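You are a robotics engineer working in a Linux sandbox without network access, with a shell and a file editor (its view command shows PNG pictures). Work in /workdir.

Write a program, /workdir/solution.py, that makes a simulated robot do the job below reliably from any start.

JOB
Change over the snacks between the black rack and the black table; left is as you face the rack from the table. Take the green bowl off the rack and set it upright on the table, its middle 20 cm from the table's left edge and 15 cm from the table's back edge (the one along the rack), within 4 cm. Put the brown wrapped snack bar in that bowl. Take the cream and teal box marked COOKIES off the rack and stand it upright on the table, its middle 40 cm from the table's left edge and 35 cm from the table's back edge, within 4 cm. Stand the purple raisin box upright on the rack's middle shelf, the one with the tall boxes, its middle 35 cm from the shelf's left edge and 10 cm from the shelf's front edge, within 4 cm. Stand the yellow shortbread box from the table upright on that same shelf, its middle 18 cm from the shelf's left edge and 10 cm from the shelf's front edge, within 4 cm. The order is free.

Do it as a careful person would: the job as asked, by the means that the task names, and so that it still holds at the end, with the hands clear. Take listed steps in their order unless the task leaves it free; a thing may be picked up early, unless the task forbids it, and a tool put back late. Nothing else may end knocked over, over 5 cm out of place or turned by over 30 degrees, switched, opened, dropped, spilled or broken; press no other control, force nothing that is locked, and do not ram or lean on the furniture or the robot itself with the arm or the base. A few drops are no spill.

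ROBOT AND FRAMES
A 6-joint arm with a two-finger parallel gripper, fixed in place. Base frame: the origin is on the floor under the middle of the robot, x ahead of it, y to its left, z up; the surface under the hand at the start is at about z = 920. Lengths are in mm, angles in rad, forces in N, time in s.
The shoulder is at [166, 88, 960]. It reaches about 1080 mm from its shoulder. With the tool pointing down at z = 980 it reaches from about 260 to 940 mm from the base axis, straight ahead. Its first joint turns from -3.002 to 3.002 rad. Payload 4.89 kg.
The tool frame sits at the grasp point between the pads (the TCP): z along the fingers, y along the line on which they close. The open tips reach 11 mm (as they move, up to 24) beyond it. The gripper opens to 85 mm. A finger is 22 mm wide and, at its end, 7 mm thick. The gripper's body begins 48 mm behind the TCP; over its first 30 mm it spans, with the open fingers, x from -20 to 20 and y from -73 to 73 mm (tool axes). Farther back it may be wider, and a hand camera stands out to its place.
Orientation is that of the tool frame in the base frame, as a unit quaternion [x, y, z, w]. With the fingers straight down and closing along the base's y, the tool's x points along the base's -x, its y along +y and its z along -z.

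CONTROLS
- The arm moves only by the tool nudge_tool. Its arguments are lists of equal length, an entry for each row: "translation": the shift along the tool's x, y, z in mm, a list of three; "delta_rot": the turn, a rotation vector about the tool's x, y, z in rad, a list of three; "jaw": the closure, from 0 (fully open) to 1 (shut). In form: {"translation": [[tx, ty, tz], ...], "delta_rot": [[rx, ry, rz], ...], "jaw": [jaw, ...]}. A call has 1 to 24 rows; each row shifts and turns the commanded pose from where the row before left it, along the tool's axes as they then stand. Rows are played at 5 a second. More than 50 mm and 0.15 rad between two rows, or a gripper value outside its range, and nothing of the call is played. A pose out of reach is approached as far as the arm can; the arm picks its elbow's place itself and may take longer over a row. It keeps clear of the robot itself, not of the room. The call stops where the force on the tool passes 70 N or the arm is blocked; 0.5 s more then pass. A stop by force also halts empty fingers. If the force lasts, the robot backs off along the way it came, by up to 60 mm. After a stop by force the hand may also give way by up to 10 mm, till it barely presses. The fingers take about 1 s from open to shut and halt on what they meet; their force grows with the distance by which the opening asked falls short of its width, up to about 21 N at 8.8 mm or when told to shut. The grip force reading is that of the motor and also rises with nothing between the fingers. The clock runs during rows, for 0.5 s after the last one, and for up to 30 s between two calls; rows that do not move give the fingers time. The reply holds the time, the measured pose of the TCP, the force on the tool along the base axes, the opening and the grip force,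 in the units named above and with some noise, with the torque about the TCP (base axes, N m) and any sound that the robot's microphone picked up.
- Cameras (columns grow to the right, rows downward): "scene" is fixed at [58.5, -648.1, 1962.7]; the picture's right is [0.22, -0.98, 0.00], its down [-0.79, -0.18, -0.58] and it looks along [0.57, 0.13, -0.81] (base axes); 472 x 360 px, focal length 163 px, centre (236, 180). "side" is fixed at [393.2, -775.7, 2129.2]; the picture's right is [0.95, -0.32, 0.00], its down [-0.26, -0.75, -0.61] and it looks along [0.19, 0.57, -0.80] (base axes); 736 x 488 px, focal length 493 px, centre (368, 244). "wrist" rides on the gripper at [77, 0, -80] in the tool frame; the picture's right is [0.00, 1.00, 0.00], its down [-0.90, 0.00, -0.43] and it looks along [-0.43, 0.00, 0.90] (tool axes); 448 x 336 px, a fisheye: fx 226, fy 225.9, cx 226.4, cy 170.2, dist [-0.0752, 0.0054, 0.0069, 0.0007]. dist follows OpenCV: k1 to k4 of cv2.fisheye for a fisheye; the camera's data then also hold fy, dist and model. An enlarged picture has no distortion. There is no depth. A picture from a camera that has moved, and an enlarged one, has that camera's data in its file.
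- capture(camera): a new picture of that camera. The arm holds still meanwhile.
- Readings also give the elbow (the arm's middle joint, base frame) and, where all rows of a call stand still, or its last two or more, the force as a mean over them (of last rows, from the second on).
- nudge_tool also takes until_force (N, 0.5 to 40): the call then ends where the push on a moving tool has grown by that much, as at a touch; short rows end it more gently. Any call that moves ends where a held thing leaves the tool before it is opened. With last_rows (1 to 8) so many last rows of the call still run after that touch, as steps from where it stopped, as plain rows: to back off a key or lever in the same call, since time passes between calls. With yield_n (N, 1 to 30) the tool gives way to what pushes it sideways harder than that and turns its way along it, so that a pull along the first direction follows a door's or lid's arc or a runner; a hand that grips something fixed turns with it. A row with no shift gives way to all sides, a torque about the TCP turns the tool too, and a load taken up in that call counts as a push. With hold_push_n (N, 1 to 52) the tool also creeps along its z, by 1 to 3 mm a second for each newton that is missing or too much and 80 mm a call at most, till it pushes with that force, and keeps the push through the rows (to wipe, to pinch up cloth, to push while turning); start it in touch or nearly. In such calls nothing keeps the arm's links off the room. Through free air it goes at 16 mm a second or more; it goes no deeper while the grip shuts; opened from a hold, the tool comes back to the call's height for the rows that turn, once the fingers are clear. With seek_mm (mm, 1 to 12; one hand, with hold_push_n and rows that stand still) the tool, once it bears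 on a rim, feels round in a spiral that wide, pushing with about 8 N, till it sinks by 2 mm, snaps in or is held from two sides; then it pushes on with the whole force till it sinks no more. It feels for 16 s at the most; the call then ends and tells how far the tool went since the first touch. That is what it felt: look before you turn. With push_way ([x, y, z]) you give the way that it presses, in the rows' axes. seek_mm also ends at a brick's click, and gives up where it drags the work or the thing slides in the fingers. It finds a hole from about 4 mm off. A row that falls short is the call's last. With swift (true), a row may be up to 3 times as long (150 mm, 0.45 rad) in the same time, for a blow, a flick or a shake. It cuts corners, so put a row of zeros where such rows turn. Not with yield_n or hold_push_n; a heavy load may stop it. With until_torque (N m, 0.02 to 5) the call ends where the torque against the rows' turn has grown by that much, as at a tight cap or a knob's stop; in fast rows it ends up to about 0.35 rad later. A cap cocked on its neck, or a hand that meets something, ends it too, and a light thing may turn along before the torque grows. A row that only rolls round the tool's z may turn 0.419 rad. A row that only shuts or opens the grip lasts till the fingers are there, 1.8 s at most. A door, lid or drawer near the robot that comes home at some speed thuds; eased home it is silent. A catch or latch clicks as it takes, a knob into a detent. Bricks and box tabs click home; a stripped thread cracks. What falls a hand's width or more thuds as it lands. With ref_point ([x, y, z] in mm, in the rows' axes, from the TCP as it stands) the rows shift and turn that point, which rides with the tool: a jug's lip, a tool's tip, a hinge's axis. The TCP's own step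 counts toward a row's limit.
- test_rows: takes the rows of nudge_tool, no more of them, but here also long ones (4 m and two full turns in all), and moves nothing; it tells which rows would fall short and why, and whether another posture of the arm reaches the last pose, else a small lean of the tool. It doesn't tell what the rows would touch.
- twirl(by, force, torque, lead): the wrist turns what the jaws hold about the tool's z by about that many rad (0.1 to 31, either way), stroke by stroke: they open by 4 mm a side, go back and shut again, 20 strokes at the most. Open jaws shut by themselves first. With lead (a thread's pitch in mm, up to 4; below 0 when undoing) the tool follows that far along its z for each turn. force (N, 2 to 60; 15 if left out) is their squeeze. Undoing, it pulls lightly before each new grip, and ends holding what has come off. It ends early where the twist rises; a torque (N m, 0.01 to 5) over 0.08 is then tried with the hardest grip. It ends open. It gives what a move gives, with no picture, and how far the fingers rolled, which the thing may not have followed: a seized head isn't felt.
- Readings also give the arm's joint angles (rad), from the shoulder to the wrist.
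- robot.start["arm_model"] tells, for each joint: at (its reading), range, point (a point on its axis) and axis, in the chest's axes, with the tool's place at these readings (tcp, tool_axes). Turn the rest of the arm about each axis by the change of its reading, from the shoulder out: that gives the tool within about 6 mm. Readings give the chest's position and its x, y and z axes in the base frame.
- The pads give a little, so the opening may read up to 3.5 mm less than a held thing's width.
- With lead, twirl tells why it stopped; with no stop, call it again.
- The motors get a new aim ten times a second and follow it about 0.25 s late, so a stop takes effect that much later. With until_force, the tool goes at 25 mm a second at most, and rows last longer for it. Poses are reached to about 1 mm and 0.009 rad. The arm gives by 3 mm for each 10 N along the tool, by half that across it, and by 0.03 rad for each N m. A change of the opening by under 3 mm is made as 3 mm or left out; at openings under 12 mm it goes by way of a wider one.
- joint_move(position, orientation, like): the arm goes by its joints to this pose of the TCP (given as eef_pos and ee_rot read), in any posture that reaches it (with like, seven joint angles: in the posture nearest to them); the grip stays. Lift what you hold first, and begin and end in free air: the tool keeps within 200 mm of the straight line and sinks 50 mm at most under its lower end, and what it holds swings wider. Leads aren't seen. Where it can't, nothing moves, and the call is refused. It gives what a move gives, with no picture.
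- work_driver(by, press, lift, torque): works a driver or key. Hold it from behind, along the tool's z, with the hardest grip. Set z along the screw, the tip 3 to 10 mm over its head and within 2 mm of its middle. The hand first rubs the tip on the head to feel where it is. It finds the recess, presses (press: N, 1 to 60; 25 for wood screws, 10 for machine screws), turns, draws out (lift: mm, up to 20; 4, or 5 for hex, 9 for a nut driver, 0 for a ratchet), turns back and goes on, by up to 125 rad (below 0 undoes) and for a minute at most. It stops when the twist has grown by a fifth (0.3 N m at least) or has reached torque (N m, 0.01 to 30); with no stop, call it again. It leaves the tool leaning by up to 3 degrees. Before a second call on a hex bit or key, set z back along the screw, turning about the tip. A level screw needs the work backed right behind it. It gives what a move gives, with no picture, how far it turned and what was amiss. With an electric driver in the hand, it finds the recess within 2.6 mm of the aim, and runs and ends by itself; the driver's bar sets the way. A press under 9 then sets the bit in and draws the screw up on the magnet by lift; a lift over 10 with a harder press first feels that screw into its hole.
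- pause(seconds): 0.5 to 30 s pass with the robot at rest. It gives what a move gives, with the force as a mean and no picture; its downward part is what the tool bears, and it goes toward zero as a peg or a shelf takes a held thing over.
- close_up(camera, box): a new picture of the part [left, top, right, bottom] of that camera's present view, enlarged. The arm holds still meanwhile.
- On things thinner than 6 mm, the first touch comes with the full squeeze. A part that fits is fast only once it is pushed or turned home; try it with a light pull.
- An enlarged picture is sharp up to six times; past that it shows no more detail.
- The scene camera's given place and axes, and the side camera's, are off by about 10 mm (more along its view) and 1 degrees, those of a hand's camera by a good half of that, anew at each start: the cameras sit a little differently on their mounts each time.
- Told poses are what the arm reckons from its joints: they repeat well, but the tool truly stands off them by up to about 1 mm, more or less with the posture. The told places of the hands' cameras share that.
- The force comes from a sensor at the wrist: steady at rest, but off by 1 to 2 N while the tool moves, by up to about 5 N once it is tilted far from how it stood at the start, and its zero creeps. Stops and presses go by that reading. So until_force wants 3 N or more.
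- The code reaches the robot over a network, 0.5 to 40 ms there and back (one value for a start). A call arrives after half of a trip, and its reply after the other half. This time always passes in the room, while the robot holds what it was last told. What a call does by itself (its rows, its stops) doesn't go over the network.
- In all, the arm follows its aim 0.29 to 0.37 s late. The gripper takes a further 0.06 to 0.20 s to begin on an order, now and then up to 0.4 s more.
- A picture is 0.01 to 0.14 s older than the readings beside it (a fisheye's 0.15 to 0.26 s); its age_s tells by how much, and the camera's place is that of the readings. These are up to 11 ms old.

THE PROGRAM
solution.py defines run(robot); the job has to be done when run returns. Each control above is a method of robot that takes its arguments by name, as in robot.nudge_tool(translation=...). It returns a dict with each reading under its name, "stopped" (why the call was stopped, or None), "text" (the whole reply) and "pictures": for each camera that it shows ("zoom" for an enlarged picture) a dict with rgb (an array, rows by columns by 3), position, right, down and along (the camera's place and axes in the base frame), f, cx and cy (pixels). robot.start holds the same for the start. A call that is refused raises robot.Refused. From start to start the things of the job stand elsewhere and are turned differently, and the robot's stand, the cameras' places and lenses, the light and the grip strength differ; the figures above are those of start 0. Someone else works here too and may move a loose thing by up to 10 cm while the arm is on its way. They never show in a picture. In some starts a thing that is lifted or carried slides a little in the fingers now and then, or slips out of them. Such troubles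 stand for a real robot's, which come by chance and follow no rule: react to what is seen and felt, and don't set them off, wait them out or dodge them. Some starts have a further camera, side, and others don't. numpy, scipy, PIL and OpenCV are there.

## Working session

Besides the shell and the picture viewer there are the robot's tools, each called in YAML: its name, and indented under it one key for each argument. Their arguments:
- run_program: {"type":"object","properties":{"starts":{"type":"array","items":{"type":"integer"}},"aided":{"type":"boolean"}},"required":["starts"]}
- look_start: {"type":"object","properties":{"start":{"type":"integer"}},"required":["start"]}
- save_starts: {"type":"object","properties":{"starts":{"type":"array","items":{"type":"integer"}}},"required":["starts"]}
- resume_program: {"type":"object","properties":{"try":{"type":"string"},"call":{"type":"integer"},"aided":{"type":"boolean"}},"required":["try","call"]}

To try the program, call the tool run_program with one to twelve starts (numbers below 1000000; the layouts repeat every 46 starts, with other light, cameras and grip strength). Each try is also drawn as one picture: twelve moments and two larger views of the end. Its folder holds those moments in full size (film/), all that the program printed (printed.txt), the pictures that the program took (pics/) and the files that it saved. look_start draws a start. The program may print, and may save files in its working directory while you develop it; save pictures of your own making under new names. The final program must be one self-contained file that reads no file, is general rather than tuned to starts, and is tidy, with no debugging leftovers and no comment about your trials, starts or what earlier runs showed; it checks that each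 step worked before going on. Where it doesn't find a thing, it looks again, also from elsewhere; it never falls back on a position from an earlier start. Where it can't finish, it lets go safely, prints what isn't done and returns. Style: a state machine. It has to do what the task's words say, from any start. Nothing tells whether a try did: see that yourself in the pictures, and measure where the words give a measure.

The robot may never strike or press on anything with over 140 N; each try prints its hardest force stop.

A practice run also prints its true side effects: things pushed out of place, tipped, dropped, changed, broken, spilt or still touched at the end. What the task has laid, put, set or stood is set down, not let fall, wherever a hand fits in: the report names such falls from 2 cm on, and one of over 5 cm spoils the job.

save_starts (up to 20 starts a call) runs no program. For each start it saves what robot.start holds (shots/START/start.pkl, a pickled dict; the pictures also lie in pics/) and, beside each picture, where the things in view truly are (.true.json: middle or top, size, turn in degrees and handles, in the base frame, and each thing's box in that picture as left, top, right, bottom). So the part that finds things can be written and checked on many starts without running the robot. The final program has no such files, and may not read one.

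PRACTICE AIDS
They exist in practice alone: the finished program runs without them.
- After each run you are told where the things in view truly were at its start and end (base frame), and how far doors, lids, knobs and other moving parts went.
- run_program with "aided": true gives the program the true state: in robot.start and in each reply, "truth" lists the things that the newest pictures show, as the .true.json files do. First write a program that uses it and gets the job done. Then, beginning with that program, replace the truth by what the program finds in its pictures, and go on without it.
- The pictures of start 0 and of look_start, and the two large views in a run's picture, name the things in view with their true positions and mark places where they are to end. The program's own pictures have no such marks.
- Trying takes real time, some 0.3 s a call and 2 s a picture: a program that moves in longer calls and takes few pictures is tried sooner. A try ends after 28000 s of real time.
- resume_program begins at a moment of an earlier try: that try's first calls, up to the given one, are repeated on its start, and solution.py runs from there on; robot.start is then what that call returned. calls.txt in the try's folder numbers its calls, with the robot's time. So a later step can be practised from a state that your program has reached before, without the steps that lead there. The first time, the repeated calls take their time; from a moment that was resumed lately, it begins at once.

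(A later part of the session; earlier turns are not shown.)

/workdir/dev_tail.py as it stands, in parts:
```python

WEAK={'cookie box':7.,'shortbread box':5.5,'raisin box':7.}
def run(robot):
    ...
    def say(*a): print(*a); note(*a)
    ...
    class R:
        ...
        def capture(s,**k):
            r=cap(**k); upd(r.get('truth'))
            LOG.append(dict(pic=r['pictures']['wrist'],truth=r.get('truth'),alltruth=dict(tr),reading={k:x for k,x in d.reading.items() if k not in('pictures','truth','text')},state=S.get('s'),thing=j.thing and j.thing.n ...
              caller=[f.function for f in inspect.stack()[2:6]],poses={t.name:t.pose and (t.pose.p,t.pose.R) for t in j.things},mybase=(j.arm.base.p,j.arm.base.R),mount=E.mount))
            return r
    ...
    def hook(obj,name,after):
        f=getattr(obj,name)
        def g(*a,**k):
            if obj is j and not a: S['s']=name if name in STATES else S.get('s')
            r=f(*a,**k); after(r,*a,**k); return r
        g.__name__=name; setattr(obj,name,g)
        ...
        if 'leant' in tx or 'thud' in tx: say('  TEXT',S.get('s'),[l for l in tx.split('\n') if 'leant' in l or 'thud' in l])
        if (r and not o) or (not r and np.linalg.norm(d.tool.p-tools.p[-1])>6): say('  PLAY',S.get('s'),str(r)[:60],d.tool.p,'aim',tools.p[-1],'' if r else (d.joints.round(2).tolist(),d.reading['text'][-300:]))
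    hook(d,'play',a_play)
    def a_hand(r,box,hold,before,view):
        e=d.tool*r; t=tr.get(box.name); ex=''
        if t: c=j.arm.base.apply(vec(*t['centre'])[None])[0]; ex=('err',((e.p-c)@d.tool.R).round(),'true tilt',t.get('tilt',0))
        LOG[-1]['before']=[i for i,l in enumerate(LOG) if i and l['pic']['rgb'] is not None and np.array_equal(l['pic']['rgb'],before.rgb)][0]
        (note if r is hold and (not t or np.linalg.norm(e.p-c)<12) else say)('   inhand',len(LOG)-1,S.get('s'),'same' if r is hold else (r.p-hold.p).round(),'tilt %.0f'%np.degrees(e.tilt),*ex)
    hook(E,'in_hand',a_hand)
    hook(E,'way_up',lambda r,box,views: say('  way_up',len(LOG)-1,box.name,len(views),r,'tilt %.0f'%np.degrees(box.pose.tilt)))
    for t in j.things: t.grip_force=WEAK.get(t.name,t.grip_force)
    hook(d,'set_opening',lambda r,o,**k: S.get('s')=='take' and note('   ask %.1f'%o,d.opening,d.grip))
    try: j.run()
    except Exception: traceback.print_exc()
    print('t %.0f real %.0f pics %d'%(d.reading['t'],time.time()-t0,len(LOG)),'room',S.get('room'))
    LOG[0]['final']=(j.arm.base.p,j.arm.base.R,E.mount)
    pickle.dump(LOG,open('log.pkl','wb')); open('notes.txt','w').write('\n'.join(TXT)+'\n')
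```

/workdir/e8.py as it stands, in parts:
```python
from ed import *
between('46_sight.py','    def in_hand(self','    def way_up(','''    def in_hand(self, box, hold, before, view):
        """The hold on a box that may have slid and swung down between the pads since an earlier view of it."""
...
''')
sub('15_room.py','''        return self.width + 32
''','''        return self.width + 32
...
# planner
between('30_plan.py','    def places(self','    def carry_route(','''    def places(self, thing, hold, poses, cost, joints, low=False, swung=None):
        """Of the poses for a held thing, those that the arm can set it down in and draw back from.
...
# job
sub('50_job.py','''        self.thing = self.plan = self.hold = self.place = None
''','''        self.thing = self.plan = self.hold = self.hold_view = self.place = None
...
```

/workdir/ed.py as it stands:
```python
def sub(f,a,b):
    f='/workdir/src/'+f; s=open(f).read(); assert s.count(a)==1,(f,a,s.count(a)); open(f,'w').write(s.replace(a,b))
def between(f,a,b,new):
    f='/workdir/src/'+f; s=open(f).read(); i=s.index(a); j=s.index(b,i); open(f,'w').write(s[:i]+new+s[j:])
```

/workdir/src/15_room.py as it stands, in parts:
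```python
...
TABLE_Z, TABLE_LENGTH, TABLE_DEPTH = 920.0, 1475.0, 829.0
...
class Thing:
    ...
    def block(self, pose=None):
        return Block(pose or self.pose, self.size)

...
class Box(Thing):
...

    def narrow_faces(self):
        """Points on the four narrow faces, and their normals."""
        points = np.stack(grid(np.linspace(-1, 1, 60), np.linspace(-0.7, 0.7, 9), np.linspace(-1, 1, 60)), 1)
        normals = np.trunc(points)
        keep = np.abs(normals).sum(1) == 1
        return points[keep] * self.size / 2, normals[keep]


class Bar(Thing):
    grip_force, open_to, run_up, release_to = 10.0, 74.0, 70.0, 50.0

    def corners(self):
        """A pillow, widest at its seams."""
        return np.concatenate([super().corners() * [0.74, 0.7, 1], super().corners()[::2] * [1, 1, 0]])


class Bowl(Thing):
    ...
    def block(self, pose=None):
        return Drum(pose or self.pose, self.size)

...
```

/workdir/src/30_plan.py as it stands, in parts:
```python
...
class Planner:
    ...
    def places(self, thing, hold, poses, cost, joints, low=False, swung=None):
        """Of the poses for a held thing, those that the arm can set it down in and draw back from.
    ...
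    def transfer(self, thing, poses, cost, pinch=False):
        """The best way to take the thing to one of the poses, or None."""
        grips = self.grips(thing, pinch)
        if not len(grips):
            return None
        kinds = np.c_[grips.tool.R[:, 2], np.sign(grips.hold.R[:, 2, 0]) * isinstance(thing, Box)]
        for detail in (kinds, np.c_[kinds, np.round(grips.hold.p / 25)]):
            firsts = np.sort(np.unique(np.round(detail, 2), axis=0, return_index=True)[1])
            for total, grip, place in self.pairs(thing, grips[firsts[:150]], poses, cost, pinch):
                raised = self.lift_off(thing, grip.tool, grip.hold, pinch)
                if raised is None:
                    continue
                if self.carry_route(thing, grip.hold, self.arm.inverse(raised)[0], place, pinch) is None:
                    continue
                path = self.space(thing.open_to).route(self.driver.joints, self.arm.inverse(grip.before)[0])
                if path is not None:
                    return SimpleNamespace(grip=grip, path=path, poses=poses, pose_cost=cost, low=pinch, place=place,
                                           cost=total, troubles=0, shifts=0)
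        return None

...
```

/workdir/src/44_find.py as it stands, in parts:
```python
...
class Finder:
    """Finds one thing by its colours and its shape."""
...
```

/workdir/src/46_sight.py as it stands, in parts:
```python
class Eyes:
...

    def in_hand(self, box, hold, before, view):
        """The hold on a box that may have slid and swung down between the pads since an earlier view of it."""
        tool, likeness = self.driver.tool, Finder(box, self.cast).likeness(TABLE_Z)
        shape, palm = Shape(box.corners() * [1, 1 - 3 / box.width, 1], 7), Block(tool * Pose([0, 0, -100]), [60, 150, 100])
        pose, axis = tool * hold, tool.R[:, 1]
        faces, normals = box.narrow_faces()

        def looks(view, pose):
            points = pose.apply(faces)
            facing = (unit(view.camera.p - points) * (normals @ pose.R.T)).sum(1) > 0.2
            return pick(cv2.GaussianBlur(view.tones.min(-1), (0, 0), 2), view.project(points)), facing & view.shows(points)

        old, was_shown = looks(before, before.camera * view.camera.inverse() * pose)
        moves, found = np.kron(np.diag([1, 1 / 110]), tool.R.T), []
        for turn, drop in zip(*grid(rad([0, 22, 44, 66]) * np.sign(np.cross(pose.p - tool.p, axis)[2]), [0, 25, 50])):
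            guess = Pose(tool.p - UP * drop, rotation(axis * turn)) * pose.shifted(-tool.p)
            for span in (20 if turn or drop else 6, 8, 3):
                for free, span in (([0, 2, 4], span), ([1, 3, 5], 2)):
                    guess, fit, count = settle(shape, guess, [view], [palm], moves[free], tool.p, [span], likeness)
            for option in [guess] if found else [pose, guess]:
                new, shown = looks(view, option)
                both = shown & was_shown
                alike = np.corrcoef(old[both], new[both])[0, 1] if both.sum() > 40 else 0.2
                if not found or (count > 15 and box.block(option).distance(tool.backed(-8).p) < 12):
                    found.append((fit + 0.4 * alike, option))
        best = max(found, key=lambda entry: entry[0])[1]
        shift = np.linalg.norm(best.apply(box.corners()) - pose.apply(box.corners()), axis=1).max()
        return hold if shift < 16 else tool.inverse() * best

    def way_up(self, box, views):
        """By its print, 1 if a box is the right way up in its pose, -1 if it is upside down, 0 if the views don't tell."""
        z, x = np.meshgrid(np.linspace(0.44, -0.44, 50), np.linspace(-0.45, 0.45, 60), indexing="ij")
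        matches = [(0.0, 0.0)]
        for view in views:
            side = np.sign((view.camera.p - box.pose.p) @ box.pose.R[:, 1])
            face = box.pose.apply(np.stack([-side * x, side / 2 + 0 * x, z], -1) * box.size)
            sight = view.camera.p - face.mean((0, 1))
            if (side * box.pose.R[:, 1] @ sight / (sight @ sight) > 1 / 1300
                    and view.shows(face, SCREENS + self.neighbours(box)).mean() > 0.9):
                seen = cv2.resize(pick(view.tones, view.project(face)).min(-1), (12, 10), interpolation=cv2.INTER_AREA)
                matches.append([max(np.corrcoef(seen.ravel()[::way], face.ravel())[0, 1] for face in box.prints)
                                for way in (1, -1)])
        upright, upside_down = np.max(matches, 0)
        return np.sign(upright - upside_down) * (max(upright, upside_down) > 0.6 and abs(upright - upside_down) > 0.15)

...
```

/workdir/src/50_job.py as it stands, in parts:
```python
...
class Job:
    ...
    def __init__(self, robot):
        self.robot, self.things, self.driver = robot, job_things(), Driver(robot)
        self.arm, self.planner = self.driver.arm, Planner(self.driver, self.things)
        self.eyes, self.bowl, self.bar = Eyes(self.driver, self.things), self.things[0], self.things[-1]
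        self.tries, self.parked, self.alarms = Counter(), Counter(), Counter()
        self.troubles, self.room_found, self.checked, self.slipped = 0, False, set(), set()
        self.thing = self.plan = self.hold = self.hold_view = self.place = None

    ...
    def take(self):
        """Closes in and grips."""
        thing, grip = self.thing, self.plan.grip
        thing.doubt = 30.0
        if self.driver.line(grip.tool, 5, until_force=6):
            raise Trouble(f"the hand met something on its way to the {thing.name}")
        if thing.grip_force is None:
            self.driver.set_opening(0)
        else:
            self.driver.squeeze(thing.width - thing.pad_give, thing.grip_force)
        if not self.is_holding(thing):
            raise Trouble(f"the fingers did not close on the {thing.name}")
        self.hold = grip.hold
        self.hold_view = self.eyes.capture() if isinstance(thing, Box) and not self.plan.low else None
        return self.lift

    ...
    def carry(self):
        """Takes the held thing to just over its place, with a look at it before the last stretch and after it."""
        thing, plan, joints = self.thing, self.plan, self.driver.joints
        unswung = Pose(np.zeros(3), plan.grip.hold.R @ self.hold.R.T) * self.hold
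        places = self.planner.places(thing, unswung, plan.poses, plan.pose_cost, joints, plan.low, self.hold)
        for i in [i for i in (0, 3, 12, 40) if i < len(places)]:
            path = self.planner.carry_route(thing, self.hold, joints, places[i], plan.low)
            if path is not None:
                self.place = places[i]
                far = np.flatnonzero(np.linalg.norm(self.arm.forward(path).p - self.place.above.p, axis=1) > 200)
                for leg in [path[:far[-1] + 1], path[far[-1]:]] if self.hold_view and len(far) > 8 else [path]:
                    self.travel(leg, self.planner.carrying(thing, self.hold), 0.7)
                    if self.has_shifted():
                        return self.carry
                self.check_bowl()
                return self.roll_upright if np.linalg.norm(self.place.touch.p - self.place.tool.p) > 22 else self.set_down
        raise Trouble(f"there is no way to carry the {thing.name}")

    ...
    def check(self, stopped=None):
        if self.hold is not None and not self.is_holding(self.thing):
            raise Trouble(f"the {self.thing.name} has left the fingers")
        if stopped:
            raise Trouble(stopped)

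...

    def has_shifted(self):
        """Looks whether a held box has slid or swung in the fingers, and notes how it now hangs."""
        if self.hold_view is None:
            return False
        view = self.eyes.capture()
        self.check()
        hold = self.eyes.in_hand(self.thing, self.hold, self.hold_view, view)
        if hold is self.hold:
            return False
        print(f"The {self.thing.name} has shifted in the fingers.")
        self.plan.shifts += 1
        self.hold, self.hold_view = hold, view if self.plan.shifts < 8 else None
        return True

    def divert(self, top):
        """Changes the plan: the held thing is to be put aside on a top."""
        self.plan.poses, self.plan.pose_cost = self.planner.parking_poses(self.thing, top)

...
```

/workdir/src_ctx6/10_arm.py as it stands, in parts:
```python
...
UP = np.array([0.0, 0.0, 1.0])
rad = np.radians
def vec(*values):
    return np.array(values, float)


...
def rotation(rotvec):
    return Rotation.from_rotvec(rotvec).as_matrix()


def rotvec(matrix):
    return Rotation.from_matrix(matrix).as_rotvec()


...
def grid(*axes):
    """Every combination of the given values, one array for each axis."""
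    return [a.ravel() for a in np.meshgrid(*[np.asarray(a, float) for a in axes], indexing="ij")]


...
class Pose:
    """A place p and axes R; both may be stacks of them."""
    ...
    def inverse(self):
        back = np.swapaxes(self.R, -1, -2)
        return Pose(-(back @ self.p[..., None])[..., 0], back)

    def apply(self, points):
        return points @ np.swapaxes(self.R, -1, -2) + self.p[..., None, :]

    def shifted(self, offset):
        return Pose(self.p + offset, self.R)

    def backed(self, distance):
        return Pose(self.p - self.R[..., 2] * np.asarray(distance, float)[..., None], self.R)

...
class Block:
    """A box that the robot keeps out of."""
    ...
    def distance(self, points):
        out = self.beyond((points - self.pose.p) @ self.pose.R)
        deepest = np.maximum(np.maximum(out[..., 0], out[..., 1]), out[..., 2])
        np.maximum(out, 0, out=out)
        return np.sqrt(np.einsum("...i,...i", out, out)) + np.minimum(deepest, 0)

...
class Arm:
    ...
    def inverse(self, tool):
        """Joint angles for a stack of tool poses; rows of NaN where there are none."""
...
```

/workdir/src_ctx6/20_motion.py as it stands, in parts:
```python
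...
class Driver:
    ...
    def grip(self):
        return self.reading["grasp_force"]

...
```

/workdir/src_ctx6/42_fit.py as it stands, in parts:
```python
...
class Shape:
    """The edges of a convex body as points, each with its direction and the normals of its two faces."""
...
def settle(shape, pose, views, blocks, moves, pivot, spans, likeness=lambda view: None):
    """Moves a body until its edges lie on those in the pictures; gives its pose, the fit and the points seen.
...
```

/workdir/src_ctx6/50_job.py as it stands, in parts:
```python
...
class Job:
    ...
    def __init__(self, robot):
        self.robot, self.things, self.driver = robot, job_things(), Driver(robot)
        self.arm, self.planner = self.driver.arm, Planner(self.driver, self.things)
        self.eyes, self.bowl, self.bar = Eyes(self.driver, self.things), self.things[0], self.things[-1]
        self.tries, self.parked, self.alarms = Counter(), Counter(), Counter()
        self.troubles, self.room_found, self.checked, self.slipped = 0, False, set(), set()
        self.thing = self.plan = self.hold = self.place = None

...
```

```bash
cd /workdir; cp -r src src_ctx7; cat > e9.py <<'E'
from ed import *
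between('46_sight.py','    def in_hand(','    def way_up(','''    def in_hand(self, box, hold):
        """The hold on a box that may have slid and swung down between the pads since it was gripped in a given one."""
        view, tool, likeness = self.capture(), self.driver.tool, Finder(box, self.cast).likeness(TABLE_Z)
        shape, palm = Shape(box.corners() * [1, 1 - 3 / box.width, 1], 7), Block(tool * Pose([0, 0, -100]), [60, 150, 100])
        pose, moves = tool * hold, np.kron(np.diag([1, 1 / 110]), tool.R.T)
        axis = tool.R[:, 1] * np.sign(np.cross(pose.p - tool.p, tool.R[:, 1])[2])
        best, merit = None, 0.6
        for swing, drop in zip(*grid(rad(np.arange(0, 66, 13)), [0, 18, 36, 54])):
            guess = Pose(tool.p - UP * drop, rotation(axis * swing)) * pose.shifted(-tool.p)
            for span in (14 if swing or drop else 6, 7, 3):
                for free, span in (([0, 2, 4], span), ([1, 3, 5], 2)):
                    guess, fit, count = settle(shape, guess, [view], [palm], moves[free], tool.p, [span], likeness)
            worth = fit - 0.0015 * np.linalg.norm((guess * hold.inverse()).p - tool.p)
            if (worth > merit and count > 15 and -0.2 < rotvec(guess.R @ pose.R.T) @ axis < 1.25
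                    and box.block(guess).distance(tool.backed(-8).p) < 12):
                best, merit = tool.inverse() * guess, worth
        return best

''')
between('15_room.py','\n    def narrow_faces(','\n\nclass Bar(','')
between('50_job.py','    def has_shifted(','    def divert(','''    def has_shifted(self):
        """Looks whether a held box has slid or swung in the fingers, and notes how it now hangs."""
        if not self.plan.watched:
            return False
        hold, corners = self.eyes.in_hand(self.thing, self.plan.grip.hold), self.thing.corners()
        self.check()
        if hold is None or np.linalg.norm(hold.apply(corners) - self.hold.apply(corners), axis=1).max() < 17:
            return False
        print(f"The {self.thing.name} has shifted in the fingers.")
        self.hold = hold
        self.plan.watched -= 1
        return True

''')
sub('50_job.py','''        self.hold_view = self.eyes.capture() if isinstance(thing, Box) and not self.plan.low else None
''','')
sub('50_job.py','self.thing = self.plan = self.hold = self.hold_view = self.place = None','self.thing = self.plan = self.hold = self.place = None')
sub('50_job.py','if self.hold_view and len(far) > 8','if plan.watched and len(far) > 8')
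sub('30_plan.py','cost=total, troubles=0, shifts=0)','cost=total, troubles=0, watched=8 * (isinstance(thing, Box) and not pinch))')
sub('50_job.py','''        places = self.planner.places(thing, unswung, plan.poses, plan.pose_cost, joints, plan.low, self.hold)
''','''        places = (self.planner.places(thing, unswung, plan.poses, plan.pose_cost, joints, plan.low, self.hold)
                  or self.planner.places(thing, self.hold, plan.poses, plan.pose_cost, joints, plan.low))
''')
E
python e9.py; sed -n '/class Box/,/class Bar/p' src/15_room.py
python - <<'E'
s=open('/workdir/dev_tail.py').read()
s=s.replace("WEAK={'cookie box':7.,'shortbread box':5.5,'raisin box':7.}","WEAK={}")
i=s.index("    def a_hand("); j=s.index("    hook(E,'in_hand'")
s=s[:i]+'''    def a_hand(r,box,hold):
        t=tr.get(box.name); ex=''; LOG[-1]['inhand']=(hold.p,hold.R)
        if r is None: return say('   inhand',len(LOG)-1,S.get('s'),'NONE')
        e=d.tool*r; dc=np.linalg.norm(r.apply(box.corners())-j.hold.apply(box.corners()),axis=1).max()
        if t: c=j.arm.base.apply(vec(*t['centre'])[None])[0]; ex=('err',((e.p-c)@d.tool.R).round(),'true tilt',t.get('tilt',0))
        (note if dc<17 and (not t or np.linalg.norm(e.p-c)<12) else say)('   inhand',len(LOG)-1,S.get('s'),box.name[:5],'dc %.0f'%dc,(r.p-j.hold.p).round(),'tilt %.0f'%np.degrees(e.tilt),*ex)
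'''+s[j:]
open('/workdir/dev_tail.py','w').write(s)
E
sh mk.sh
```

```text
class Box(Thing):
    attitudes = [np.eye(3), rotation([np.pi / 2, 0, 0]), rotation([0, np.pi / 2, 0])]
    grip_force, pad_give, open_to, run_up = 13.0, 2.2, FULL_OPENING, 75.0

    def __init__(self, *details, prints):
        super().__init__(*details)
        self.prints = prints

    @property
    def release_to(self):
        return self.width + 32


class Bar(Thing):
```

run_program:
  starts: [230,231,232,233,234,235,236,237,238,239,240,241]
  aided: false

```text
start 230: the program ran to its end; ended at 673 s after 291 calls; force stops 0; side effects: none; picture: runs/054_start230/film.png
truly, at the start (base frame, mm): bowl middle [742.0, -39.0, 1290.0], turned 131.0 degrees; black table top [709.0, -729.0, 920.0], turned -45.0 degrees; cookie box middle [948.0, -120.0, 1327.0], turned 121.0 degrees; raisin box middle [422.0, -276.0, 987.0], turned -146.0 degrees; rack's box shelf top [977.0, 83.0, 1265.0], turned -45.0 degrees; shortbread box middle [680.0, -490.0, 957.0], turned -156.0 degrees; snack bar middle [716.0, -251.0, 931.0], turned 6.0 degrees; mug middle [790.0, -126.0, 1614.0], turned -98.0 degrees
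truly, at the end (base frame, mm): bowl middle [520.0, -157.0, 945.0], turned -120.0 degrees; black table top [709.0, -729.0, 920.0], turned -45.0 degrees; cookie box middle [516.0, -444.0, 982.0], turned 25.0 degrees; raisin box middle [769.0, -5.0, 1332.0], turned -135.0 degrees; rack's box shelf top [977.0, 83.0, 1265.0], turned -45.0 degrees; shortbread box middle [650.0, 115.0, 1302.0], turned -95.0 degrees; snack bar middle [511.0, -153.0, 959.0], turned -16.0 degrees; mug middle [790.0, -126.0, 1614.0], turned -98.0 degrees; bowl middle [912.0, -232.0, 1602.0], turned -45.0 degrees; kettle corn box middle [1046.0, -290.0, 1345.0], turned 41.0 degrees
truly, parts that move: pastry box flap turns from 0 (shut) to 170 (open) degrees: -0 at the start, -0 to -0 on the way, -0 at the end; left table drawer slides from 0 (shut) to 330 (open) mm: 0 at the start, 0 to 0 on the way, 0 at the end
  follow 18 cookie box [ 52. -71.   0.] err None
The cookie box is not where it was.
  follow 23 cookie box None err None
The cookie box is not where it was.
  follow 28 cookie box None err None
  follow 36 shortbread box [ 56. -61.   0.] err None
The shortbread box is not where it was.
All done.
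t 673 real 661 pics 69 room None

start 231: the program ran to its end; ended at 992 s after 441 calls; force stops 0; side effects: none; picture: runs/054_start231/film.png
truly, at the start (base frame, mm): bowl middle [769.0, -549.0, 1290.0], turned -2.0 degrees; black table top [86.0, -967.0, 920.0], turned -90.0 degrees; cookie box middle [696.0, -708.0, 1327.0], turned 31.0 degrees; raisin box middle [214.0, -473.0, 987.0], turned -57.0 degrees; rack's box shelf top [849.0, -583.0, 1265.0], turned -90.0 degrees; shortbread box middle [318.0, -779.0, 957.0], turned -4.0 degrees; snack bar middle [377.0, -660.0, 931.0], turned -56.0 degrees
truly, at the end (base frame, mm): bowl middle [350.0, -419.0, 945.0], turned 109.0 degrees; black table top [86.0, -967.0, 920.0], turned -90.0 degrees; cookie box middle [152.0, -626.0, 982.0], turned 20.0 degrees; raisin box middle [629.0, -495.0, 1332.0], turned 170.0 degrees; rack's box shelf top [849.0, -583.0, 1265.0], turned -90.0 degrees; shortbread box middle [-10.0, -748.0, 956.0], turned -90.0 degrees; snack bar middle [345.0, -410.0, 958.0], turned -60.0 degrees
truly, parts that move: pastry box flap turns from 0 (shut) to 170 (open) degrees: -0 at the start, -0 to -0 on the way, -0 at the end
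  down green bowl dz 18
  PLAY approach None [ 551.1 -300.8  999.1] aim [ 552.9 -304.1  992.5] ([-1.83, 0.85, 0.9, 1.21, 0.61, 0.97], "-0.28, -0.19]\nopening: 85.5\ngrasp_force: 0.2\njoint angles: [-1.827, 0.85, 0.0, 0.904, 1.206, 0.607, 0.97]\nelbow: [-14.0, -311.0, 1240.0]\njoints allow a turn about the tool's z of: [2.094, -4.014]\nchest position: [0.0, 0.5, 960.0]\nchest axes: [[1.0, 0.0, 0.0], [0.0, 1.0, -0.0007], [0.0, 0.0007, 1.0]]")
  follow 29 shortbread box [-41. -82.   0.] err None
The shortbread box is not where it was.
  PLAY approach None [ 533.4 -265.  1038.1] aim [ 533.5 -262.7 1046.4] ([-1.7, 0.79, 0.78, 1.28, 0.96, 0.69], " [0.09, -0.19, 0.04]\nopening: 85.1\ngrasp_force: 0.1\njoint angles: [-1.7, 0.789, 0.0, 0.785, 1.281, 0.963, 0.691]\nelbow: [28.1, -300.0, 1259.0]\njoints allow a turn about the tool's z of: [2.269, -3.665]\nchest position: [0.0, -0.0, 959.9]\nchest axes: [[1.0, 0.0, 0.0], [0.0, 1.0, 0.0], [0.0, 0.0, 1.0]]")
set_down: the shortbread box has left the fingers
  way_up 55 shortbread box 2 1.0 tilt 0
  way_up 55 shortbread box 2 1.0 tilt 0
  way_up 55 shortbread box 2 1.0 tilt 0
  way_up 55 shortbread box 2 1.0 tilt 0
   inhand 81 carry raisi dc 25 [-6.  0. 13.] tilt 8
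The raisin box has shifted in the fingers.
   inhand 88 lift raisi dc 18 [ 8. -0. 10.] tilt 4
The raisin box has shifted in the fingers.
Not done: shortbread box
t 992 real 892 pics 99 room None

start 232: the program ran to its end; ended at 616 s after 272 calls; force stops 0; side effects: none; picture: runs/054_start232/film.png
truly, at the start (base frame, mm): bowl middle [822.0, -92.0, 1290.0], turned -45.0 degrees; black table top [745.0, -764.0, 920.0], turned -45.0 degrees; cookie box middle [903.0, -246.0, 1327.0], turned -50.0 degrees; raisin box middle [496.0, -336.0, 987.0], turned -141.0 degrees; rack's box shelf top [1012.0, 47.0, 1265.0], turned -45.0 degrees; shortbread box middle [759.0, -481.0, 957.0], turned -38.0 degrees; snack bar middle [694.0, -229.0, 931.0], turned 36.0 degrees
truly, at the end (base frame, mm): bowl middle [550.0, -199.0, 945.0], turned 99.0 degrees; black table top [745.0, -764.0, 920.0], turned -45.0 degrees; cookie box middle [550.0, -481.0, 982.0], turned 45.0 degrees; raisin box middle [802.0, -47.0, 1332.0], turned -144.0 degrees; rack's box shelf top [1012.0, 47.0, 1265.0], turned -45.0 degrees; shortbread box middle [685.0, 78.0, 1302.0], turned 35.0 degrees; snack bar middle [540.0, -198.0, 958.0], turned -1.0 degrees; mug middle [825.0, -161.0, 1614.0], turned -98.0 degrees; bowl middle [947.0, -268.0, 1602.0], turned -45.0 degrees
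   inhand 29 lift raisi dc 29 [22.  1.  1.] tilt 6
The raisin box has shifted in the fingers.
   inhand 48 carry short dc 29 [ 7. -1. 19.] tilt 6
The shortbread box has shifted in the fingers.
All done.
t 616 real 602 pics 64 room None

start 233: the program ran to its end; ended at 507 s after 230 calls; force stops 0; side effects: none; picture: runs/054_start233/film.png
truly, at the start (base frame, mm): bowl middle [769.0, -11.0, 1290.0], turned 132.0 degrees; black table top [744.0, -765.0, 920.0], turned -45.0 degrees; cookie box middle [957.0, -165.0, 1327.0], turned 12.0 degrees; raisin box middle [436.0, -331.0, 987.0], turned -122.0 degrees; rack's box shelf top [1012.0, 47.0, 1265.0], turned -45.0 degrees; shortbread box middle [721.0, -509.0, 957.0], turned 45.0 degrees; snack bar middle [731.0, -313.0, 931.0], turned 23.0 degrees
truly, at the end (base frame, mm): bowl middle [551.0, -201.0, 945.0], turned -125.0 degrees; black table top [744.0, -765.0, 920.0], turned -45.0 degrees; cookie box middle [551.0, -482.0, 982.0], turned 35.0 degrees; raisin box middle [806.0, -44.0, 1332.0], turned -145.0 degrees; rack's box shelf top [1012.0, 47.0, 1265.0], turned -45.0 degrees; shortbread box middle [684.0, 79.0, 1302.0], turned 85.0 degrees; snack bar middle [543.0, -198.0, 959.0], turned -15.0 degrees; mug middle [825.0, -161.0, 1614.0], turned -98.0 degrees; bowl middle [947.0, -268.0, 1602.0], turned -45.0 degrees; kettle corn box middle [1081.0, -326.0, 1345.0], turned 41.0 degrees
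truly, parts that move: pastry box flap turns from 0 (shut) to 170 (open) degrees: -0 at the start, -0 to -0 on the way, -0 at the end
All done.
t 507 real 509 pics 54 room None

start 234: the program ran to its end; ended at 645 s after 268 calls; force stops 0; side effects: none; picture: runs/054_start234/film.png
truly, at the start (base frame, mm): bowl middle [643.0, -546.0, 1290.0], turned 139.0 degrees; black table top [-15.0, -1017.0, 920.0], turned -90.0 degrees; cookie box middle [576.0, -779.0, 1327.0], turned 38.0 degrees; raisin box middle [53.0, -528.0, 987.0], turned -22.0 degrees; rack's box shelf top [749.0, -633.0, 1265.0], turned -90.0 degrees; shortbread box middle [127.0, -827.0, 957.0], turned 15.0 degrees; snack bar middle [377.0, -762.0, 931.0], turned -78.0 degrees
truly, at the end (base frame, mm): bowl middle [251.0, -475.0, 945.0], turned -129.0 degrees; black table top [-15.0, -1017.0, 920.0], turned -90.0 degrees; cookie box middle [51.0, -676.0, 982.0], turned 10.0 degrees; raisin box middle [540.0, -547.0, 1332.0], turned 139.0 degrees; rack's box shelf top [749.0, -633.0, 1265.0], turned -90.0 degrees; shortbread box middle [536.0, -377.0, 1302.0], turned -180.0 degrees; snack bar middle [260.0, -474.0, 959.0], turned 179.0 degrees; mug middle [469.0, -648.0, 1614.0], turned -143.0 degrees; bowl middle [480.0, -809.0, 1602.0], turned -90.0 degrees; kettle corn box middle [534.0, -945.0, 1345.0], turned -4.0 degrees; mug middle [469.0, -980.0, 1613.0], turned -142.0 degrees
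   inhand 31 carry short dc 18 [ 2.  1. 10.] tilt 6
The shortbread box has shifted in the fingers.
All done.
t 645 real 585 pics 57 room None

start 235: the program ran to its end; ended at 728 s after 327 calls; force stops 0; side effects: none; picture: runs/054_start235/film.png
truly, at the start (base frame, mm): bowl middle [940.0, 11.0, 1290.0], turned 103.0 degrees; black table top [815.0, -764.0, 920.0], turned -45.0 degrees; cookie box middle [964.0, -234.0, 1327.0], turned -46.0 degrees; raisin box middle [504.0, -322.0, 987.0], turned -54.0 degrees; shortbread box middle [792.0, -509.0, 957.0], turned 45.0 degrees; snack bar middle [752.0, -341.0, 931.0], turned -81.0 degrees
truly, at the end (base frame, mm): bowl middle [626.0, -192.0, 945.0], turned -157.0 degrees; black table top [815.0, -764.0, 920.0], turned -45.0 degrees; cookie box middle [618.0, -480.0, 982.0], turned 25.0 degrees; raisin box middle [877.0, -41.0, 1332.0], turned 35.0 degrees; rack's box shelf top [1083.0, 47.0, 1265.0], turned -45.0 degrees; shortbread box middle [759.0, 81.0, 1302.0], turned 44.0 degrees; snack bar middle [617.0, -190.0, 959.0], turned 180.0 degrees; mug middle [896.0, -161.0, 1614.0], turned -98.0 degrees; bowl middle [1018.0, -268.0, 1602.0], turned -45.0 degrees
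truly, parts that move: left table drawer slides from 0 (shut) to 330 (open) mm: 0 at the start, 0 to 0 on the way, 0 at the end
   inhand 20 carry cooki dc 35 [25.  0. 13.] tilt 4
The cookie box has shifted in the fingers.
   inhand 28 carry short dc 144 [-74.  -1.   4.] tilt 53
The shortbread box has shifted in the fingers.
carry: there is no way to carry the shortbread box
carry: there is no way to carry the shortbread box
   inhand 32 carry short dc 29 [-10.  -0.   2.] tilt 65
The shortbread box has shifted in the fingers.
   inhand 33 carry short dc 25 [ 5.  1. 12.] tilt 57
The shortbread box has shifted in the fingers.
  rolled [113.  -1. 109.] left [49. -1. 88.] [-1.5 -2.1 -3.2] stopped in row 7: the force on the tool changed by
   inhand 35 set_down short dc 154 [-59.   1. -25.] tilt 64
The shortbread box has shifted in the fingers.
  down shortbread box dz 85
   inhand 37 carry short dc 20 [-8. -3.  6.] tilt 72
The shortbread box has shifted in the fingers.
  rolled [116.  42. 117.] left [ 66.  25. 102.] [-1.6 -1.1 -3.3] stopped in row 5: the force on the tool changed by
   inhand 39 set_down short dc 152 [-65.   3.   2.] tilt 64
The shortbread box has shifted in the fingers.
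  down shortbread box dz 102
  rolled [ 93.  36. 107.] left [ 66.  25. 102.] [-2.  -2.1 -2.2] stopped in row 4: the force on the tool changed by
   inhand 42 set_down short dc 137 [-53.   2.   7.] tilt 59
The shortbread box has shifted in the fingers.
  down shortbread box dz 102
  rolled [79. 29. 98.] left [-1.  0. 13.] [-2.3 -2.3  1.2] None
   inhand 45 set_down short dc 24 [ 7. -0.  3.] tilt 11
The shortbread box has shifted in the fingers.
All done.
t 728 real 716 pics 76 room None

start 236: the program ran to its end; ended at 586 s after 260 calls; force stops 0; side effects: none; picture: runs/054_start236/film.png
truly, at the start (base frame, mm): bowl middle [963.0, 114.0, 1290.0], turned -79.0 degrees; black table top [815.0, -694.0, 920.0], turned -45.0 degrees; cookie box middle [1001.0, -144.0, 1327.0], turned 19.0 degrees; raisin box middle [501.0, -254.0, 987.0], turned -9.0 degrees; rack's box shelf top [1083.0, 118.0, 1265.0], turned -45.0 degrees; shortbread box middle [828.0, -415.0, 957.0], turned 58.0 degrees; snack bar middle [771.0, -174.0, 931.0], turned 55.0 degrees
truly, at the end (base frame, mm): bowl middle [625.0, -125.0, 945.0], turned 19.0 degrees; black table top [815.0, -694.0, 920.0], turned -45.0 degrees; cookie box middle [623.0, -409.0, 982.0], turned 46.0 degrees; raisin box middle [877.0, 29.0, 1332.0], turned -125.0 degrees; rack's box shelf top [1083.0, 118.0, 1265.0], turned -45.0 degrees; shortbread box middle [754.0, 147.0, 1302.0], turned 85.0 degrees; snack bar middle [617.0, -125.0, 959.0], turned 0.0 degrees; mug middle [896.0, -90.0, 1614.0], turned -98.0 degrees; bowl middle [1018.0, -197.0, 1602.0], turned -45.0 degrees; kettle corn box middle [1152.0, -255.0, 1345.0], turned 41.0 degrees
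truly, parts that move: left table drawer slides from 0 (shut) to 330 (open) mm: 0 at the start, 0 to 0 on the way, 0 at the end
  TEXT carry ['heard: thud']
  PLAY carry stopped in row 9: the held thing left the tool; the commande [ 528.7 -192.3 1200. ] aim [ 316.3   -3.4 1360.9] 
carry: the shortbread box has left the fingers
  way_up 31 shortbread box 2 1.0 tilt 0
  way_up 31 shortbread box 2 1.0 tilt 0
  way_up 31 shortbread box 2 1.0 tilt 0
  way_up 31 shortbread box 2 1.0 tilt 0
   inhand 34 carry short dc 20 [-6.  2.  5.] tilt 8
The shortbread box has shifted in the fingers.
All done.
t 586 real 540 pics 61 room None

start 237: the program ran to its end; ended at 525 s after 231 calls; force stops 0; side effects: none; picture: runs/054_start237/film.png
truly, at the start (base frame, mm): bowl middle [565.0, 519.0, 1290.0], turned 83.0 degrees; black table top [1017.0, -15.0, 920.0], turned 0.0 degrees; cookie box middle [760.0, 550.0, 1327.0], turned 72.0 degrees; raisin box middle [509.0, -22.0, 987.0], turned -115.0 degrees; shortbread box middle [837.0, 94.0, 957.0], turned -54.0 degrees; snack bar middle [635.0, 361.0, 931.0], turned -6.0 degrees; camera low-voltage lead middle [308.0, -13.0, 913.0]; camera power brick middle [365.0, -105.0, 935.0], turned 0.0 degrees
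truly, at the end (base frame, mm): bowl middle [479.0, 248.0, 945.0], turned -135.0 degrees; black table top [1017.0, -15.0, 920.0], turned 0.0 degrees; cookie box middle [679.0, 51.0, 982.0], turned 90.0 degrees; raisin box middle [547.0, 537.0, 1332.0], turned 90.0 degrees; rack's box shelf top [633.0, 749.0, 1265.0], turned 0.0 degrees; shortbread box middle [378.0, 537.0, 1302.0], turned 111.0 degrees; snack bar middle [472.0, 244.0, 959.0], turned 30.0 degrees; mug middle [648.0, 469.0, 1614.0], turned -53.0 degrees; bowl middle [809.0, 480.0, 1602.0], turned 0.0 degrees
truly, parts that move: pastry box flap turns from 0 (shut) to 170 (open) degrees: -0 at the start, -0 to -0 on the way, -0 at the end; left table drawer slides from 0 (shut) to 330 (open) mm: 0 at the start, 0 to 0 on the way, 0 at the end
All done.
t 526 real 505 pics 54 room None

start 238: the program ran to its end; ended at 737 s after 331 calls; force stops 0; side effects: none; picture: runs/054_start238/film.png
truly, at the start (base frame, mm): bowl middle [833.0, 14.0, 1290.0], turned 30.0 degrees; black table top [815.0, -694.0, 920.0], turned -45.0 degrees; cookie box middle [1052.0, -120.0, 1327.0], turned 2.0 degrees; raisin box middle [559.0, -271.0, 987.0], turned -49.0 degrees; rack's box shelf top [1083.0, 118.0, 1265.0], turned -45.0 degrees; shortbread box middle [803.0, -442.0, 957.0], turned -168.0 degrees; snack bar middle [855.0, -259.0, 931.0], turned 77.0 degrees
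truly, at the end (base frame, mm): bowl middle [616.0, -125.0, 945.0], turned 141.0 degrees; black table top [815.0, -694.0, 920.0], turned -45.0 degrees; cookie box middle [617.0, -415.0, 982.0], turned 45.0 degrees; raisin box middle [875.0, 28.0, 1332.0], turned 5.0 degrees; rack's box shelf top [1083.0, 118.0, 1265.0], turned -45.0 degrees; shortbread box middle [753.0, 148.0, 1302.0], turned -154.0 degrees; snack bar middle [607.0, -124.0, 959.0], turned -15.0 degrees; mug middle [896.0, -90.0, 1614.0], turned -98.0 degrees; bowl middle [1018.0, -197.0, 1602.0], turned -45.0 degrees
truly, parts that move: pastry box flap turns from 0 (shut) to 170 (open) degrees: -0 at the start, -0 to -0 on the way, -0 at the end; left table drawer slides from 0 (shut) to 330 (open) mm: 0 at the start, 0 to 0 on the way, 0 at the end
  down green bowl dz 13
   inhand 19 lift cooki dc 52 [35. -1. 38.] tilt 1
The cookie box has shifted in the fingers.
   inhand 20 carry cooki dc 104 [ 50.  -0. -17.] tilt 30
The cookie box has shifted in the fingers.
  rolled [-1. 89. 65.] left [-0.  1. 12.] [ 0.3  1.4 -1. ] None
  TEXT carry ['heard: thud']
  PLAY carry stopped in row 16: the held thing left the tool; the command [ 230.8 -350.2 1147.6] aim [ 232.1 -348.7 1148.8] 
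carry: the shortbread box has left the fingers
  way_up 57 shortbread box 2 0.0 tilt 0
  way_up 58 shortbread box 3 1.0 tilt 0
  way_up 58 shortbread box 3 1.0 tilt 0
  way_up 58 shortbread box 3 1.0 tilt 0
  follow 59 shortbread box None err None
The shortbread box is not where it was.
  way_up 63 shortbread box 2 0.0 tilt 0
  way_up 64 shortbread box 3 1.0 tilt 0
  way_up 64 shortbread box 3 1.0 tilt 0
  way_up 64 shortbread box 3 1.0 tilt 0
All done.
t 737 real 663 pics 77 room None

start 239: the program ran to its end; ended at 570 s after 244 calls; force stops 0; side effects: none; picture: runs/054_start239/film.png
truly, at the start (base frame, mm): bowl middle [709.0, -116.0, 1290.0], turned -55.0 degrees; black table top [674.0, -835.0, 920.0], turned -45.0 degrees; cookie box middle [901.0, -267.0, 1327.0], turned 102.0 degrees; raisin box middle [314.0, -474.0, 987.0], turned -9.0 degrees; rack's box shelf top [942.0, -24.0, 1265.0], turned -45.0 degrees; shortbread box middle [622.0, -626.0, 957.0], turned -131.0 degrees; snack bar middle [728.0, -425.0, 931.0], turned -62.0 degrees
truly, at the end (base frame, mm): bowl middle [481.0, -265.0, 945.0], turned 42.0 degrees; black table top [674.0, -835.0, 920.0], turned -45.0 degrees; cookie box middle [479.0, -550.0, 982.0], turned -155.0 degrees; raisin box middle [736.0, -108.0, 1332.0], turned -136.0 degrees; rack's box shelf top [942.0, -24.0, 1265.0], turned -45.0 degrees; shortbread box middle [615.0, 14.0, 1302.0], turned -105.0 degrees; snack bar middle [473.0, -258.0, 958.0], turned -45.0 degrees; mug middle [754.0, -232.0, 1614.0], turned -98.0 degrees; bowl middle [876.0, -339.0, 1602.0], turned -45.0 degrees
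truly, parts that move: pastry box flap turns from 0 (shut) to 170 (open) degrees: -0 at the start, -0 to -0 on the way, -0 at the end
  search 17 cookie box 2 merit 1.38 [ 499.  148. 1327.] yaw 148 tilt 0 err None
   inhand 21 lift cooki dc 26 [-0. -0. 22.] tilt 3
The cookie box has shifted in the fingers.
   inhand 22 carry cooki dc 73 [ 25.  -0. -25.] tilt 24
The cookie box has shifted in the fingers.
   inhand 23 carry cooki dc 75 [-28.  -0.  14.] tilt 1
The cookie box has shifted in the fingers.
All done.
t 570 real 541 pics 57 room None

start 240: the program ran to its end; ended at 749 s after 331 calls; force stops 0; side effects: none; picture: runs/054_start240/film.png
truly, at the start (base frame, mm): bowl middle [1018.0, 126.0, 1290.0], turned -41.0 degrees; black table top [886.0, -694.0, 920.0], turned -45.0 degrees; cookie box middle [1100.0, -106.0, 1327.0], turned 120.0 degrees; raisin box middle [571.0, -314.0, 987.0], turned 125.0 degrees; rack's box shelf top [1154.0, 118.0, 1265.0], turned -45.0 degrees; shortbread box middle [863.0, -438.0, 957.0], turned 45.0 degrees; snack bar middle [795.0, -66.0, 931.0], turned -35.0 degrees
truly, at the end (base frame, mm): bowl middle [692.0, -129.0, 945.0], turned 64.0 degrees; black table top [886.0, -694.0, 920.0], turned -45.0 degrees; cookie box middle [694.0, -410.0, 982.0], turned -135.0 degrees; raisin box middle [945.0, 28.0, 1332.0], turned -164.0 degrees; rack's box shelf top [1154.0, 118.0, 1265.0], turned -45.0 degrees; shortbread box middle [825.0, 148.0, 1302.0], turned 75.0 degrees; snack bar middle [695.0, -118.0, 958.0], turned -105.0 degrees; mug middle [967.0, -90.0, 1614.0], turned -98.0 degrees; bowl middle [1088.0, -197.0, 1602.0], turned -45.0 degrees
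truly, parts that move: pastry box flap turns from 0 (shut) to 170 (open) degrees: -0 at the start, -0 to -0 on the way, -0 at the end; left table drawer slides from 0 (shut) to 330 (open) mm: 0 at the start, 0 to 0 on the way, 0 at the end
  STROKE [ 474.8  152.2 1327. ] -14.0 [ 378.9  191.9 1334.4] [[-0.82, 0.17, 0.55], [0.58, 0.25, 0.78], [-0.0, 0.95, -0.3]]
  follow 53 green bowl [-73.  17.   0.] err None
carry: the bowl is not where it was
All done.
t 749 real 691 pics 73 room None

start 241: the program ran to its end; ended at 556 s after 246 calls; force stops 0; side effects: none; picture: runs/054_start241/film.png
truly, at the start (base frame, mm): bowl middle [856.0, -31.0, 1290.0], turned 59.0 degrees; black table top [780.0, -729.0, 920.0], turned -45.0 degrees; cookie box middle [995.0, -154.0, 1327.0], turned 165.0 degrees; raisin box middle [479.0, -348.0, 987.0], turned -140.0 degrees; rack's box shelf top [1048.0, 83.0, 1265.0], turned -45.0 degrees; shortbread box middle [726.0, -530.0, 957.0], turned 67.0 degrees; snack bar middle [844.0, -292.0, 931.0], turned -158.0 degrees
truly, at the end (base frame, mm): bowl middle [589.0, -161.0, 945.0], turned -171.0 degrees; black table top [780.0, -729.0, 920.0], turned -45.0 degrees; cookie box middle [589.0, -444.0, 982.0], turned -135.0 degrees; raisin box middle [841.0, -6.0, 1332.0], turned -145.0 degrees; rack's box shelf top [1048.0, 83.0, 1265.0], turned -45.0 degrees; shortbread box middle [720.0, 119.0, 1302.0], turned 86.0 degrees; snack bar middle [581.0, -158.0, 959.0], turned 165.0 degrees; mug middle [861.0, -126.0, 1614.0], turned -98.0 degrees; bowl middle [982.0, -232.0, 1602.0], turned -45.0 degrees; kettle corn box middle [1117.0, -290.0, 1345.0], turned 41.0 degrees
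  follow 26 shortbread box [-60. -28.   0.] err None
The shortbread box is not where it was.
All done.
t 556 real 516 pics 59 room None
```

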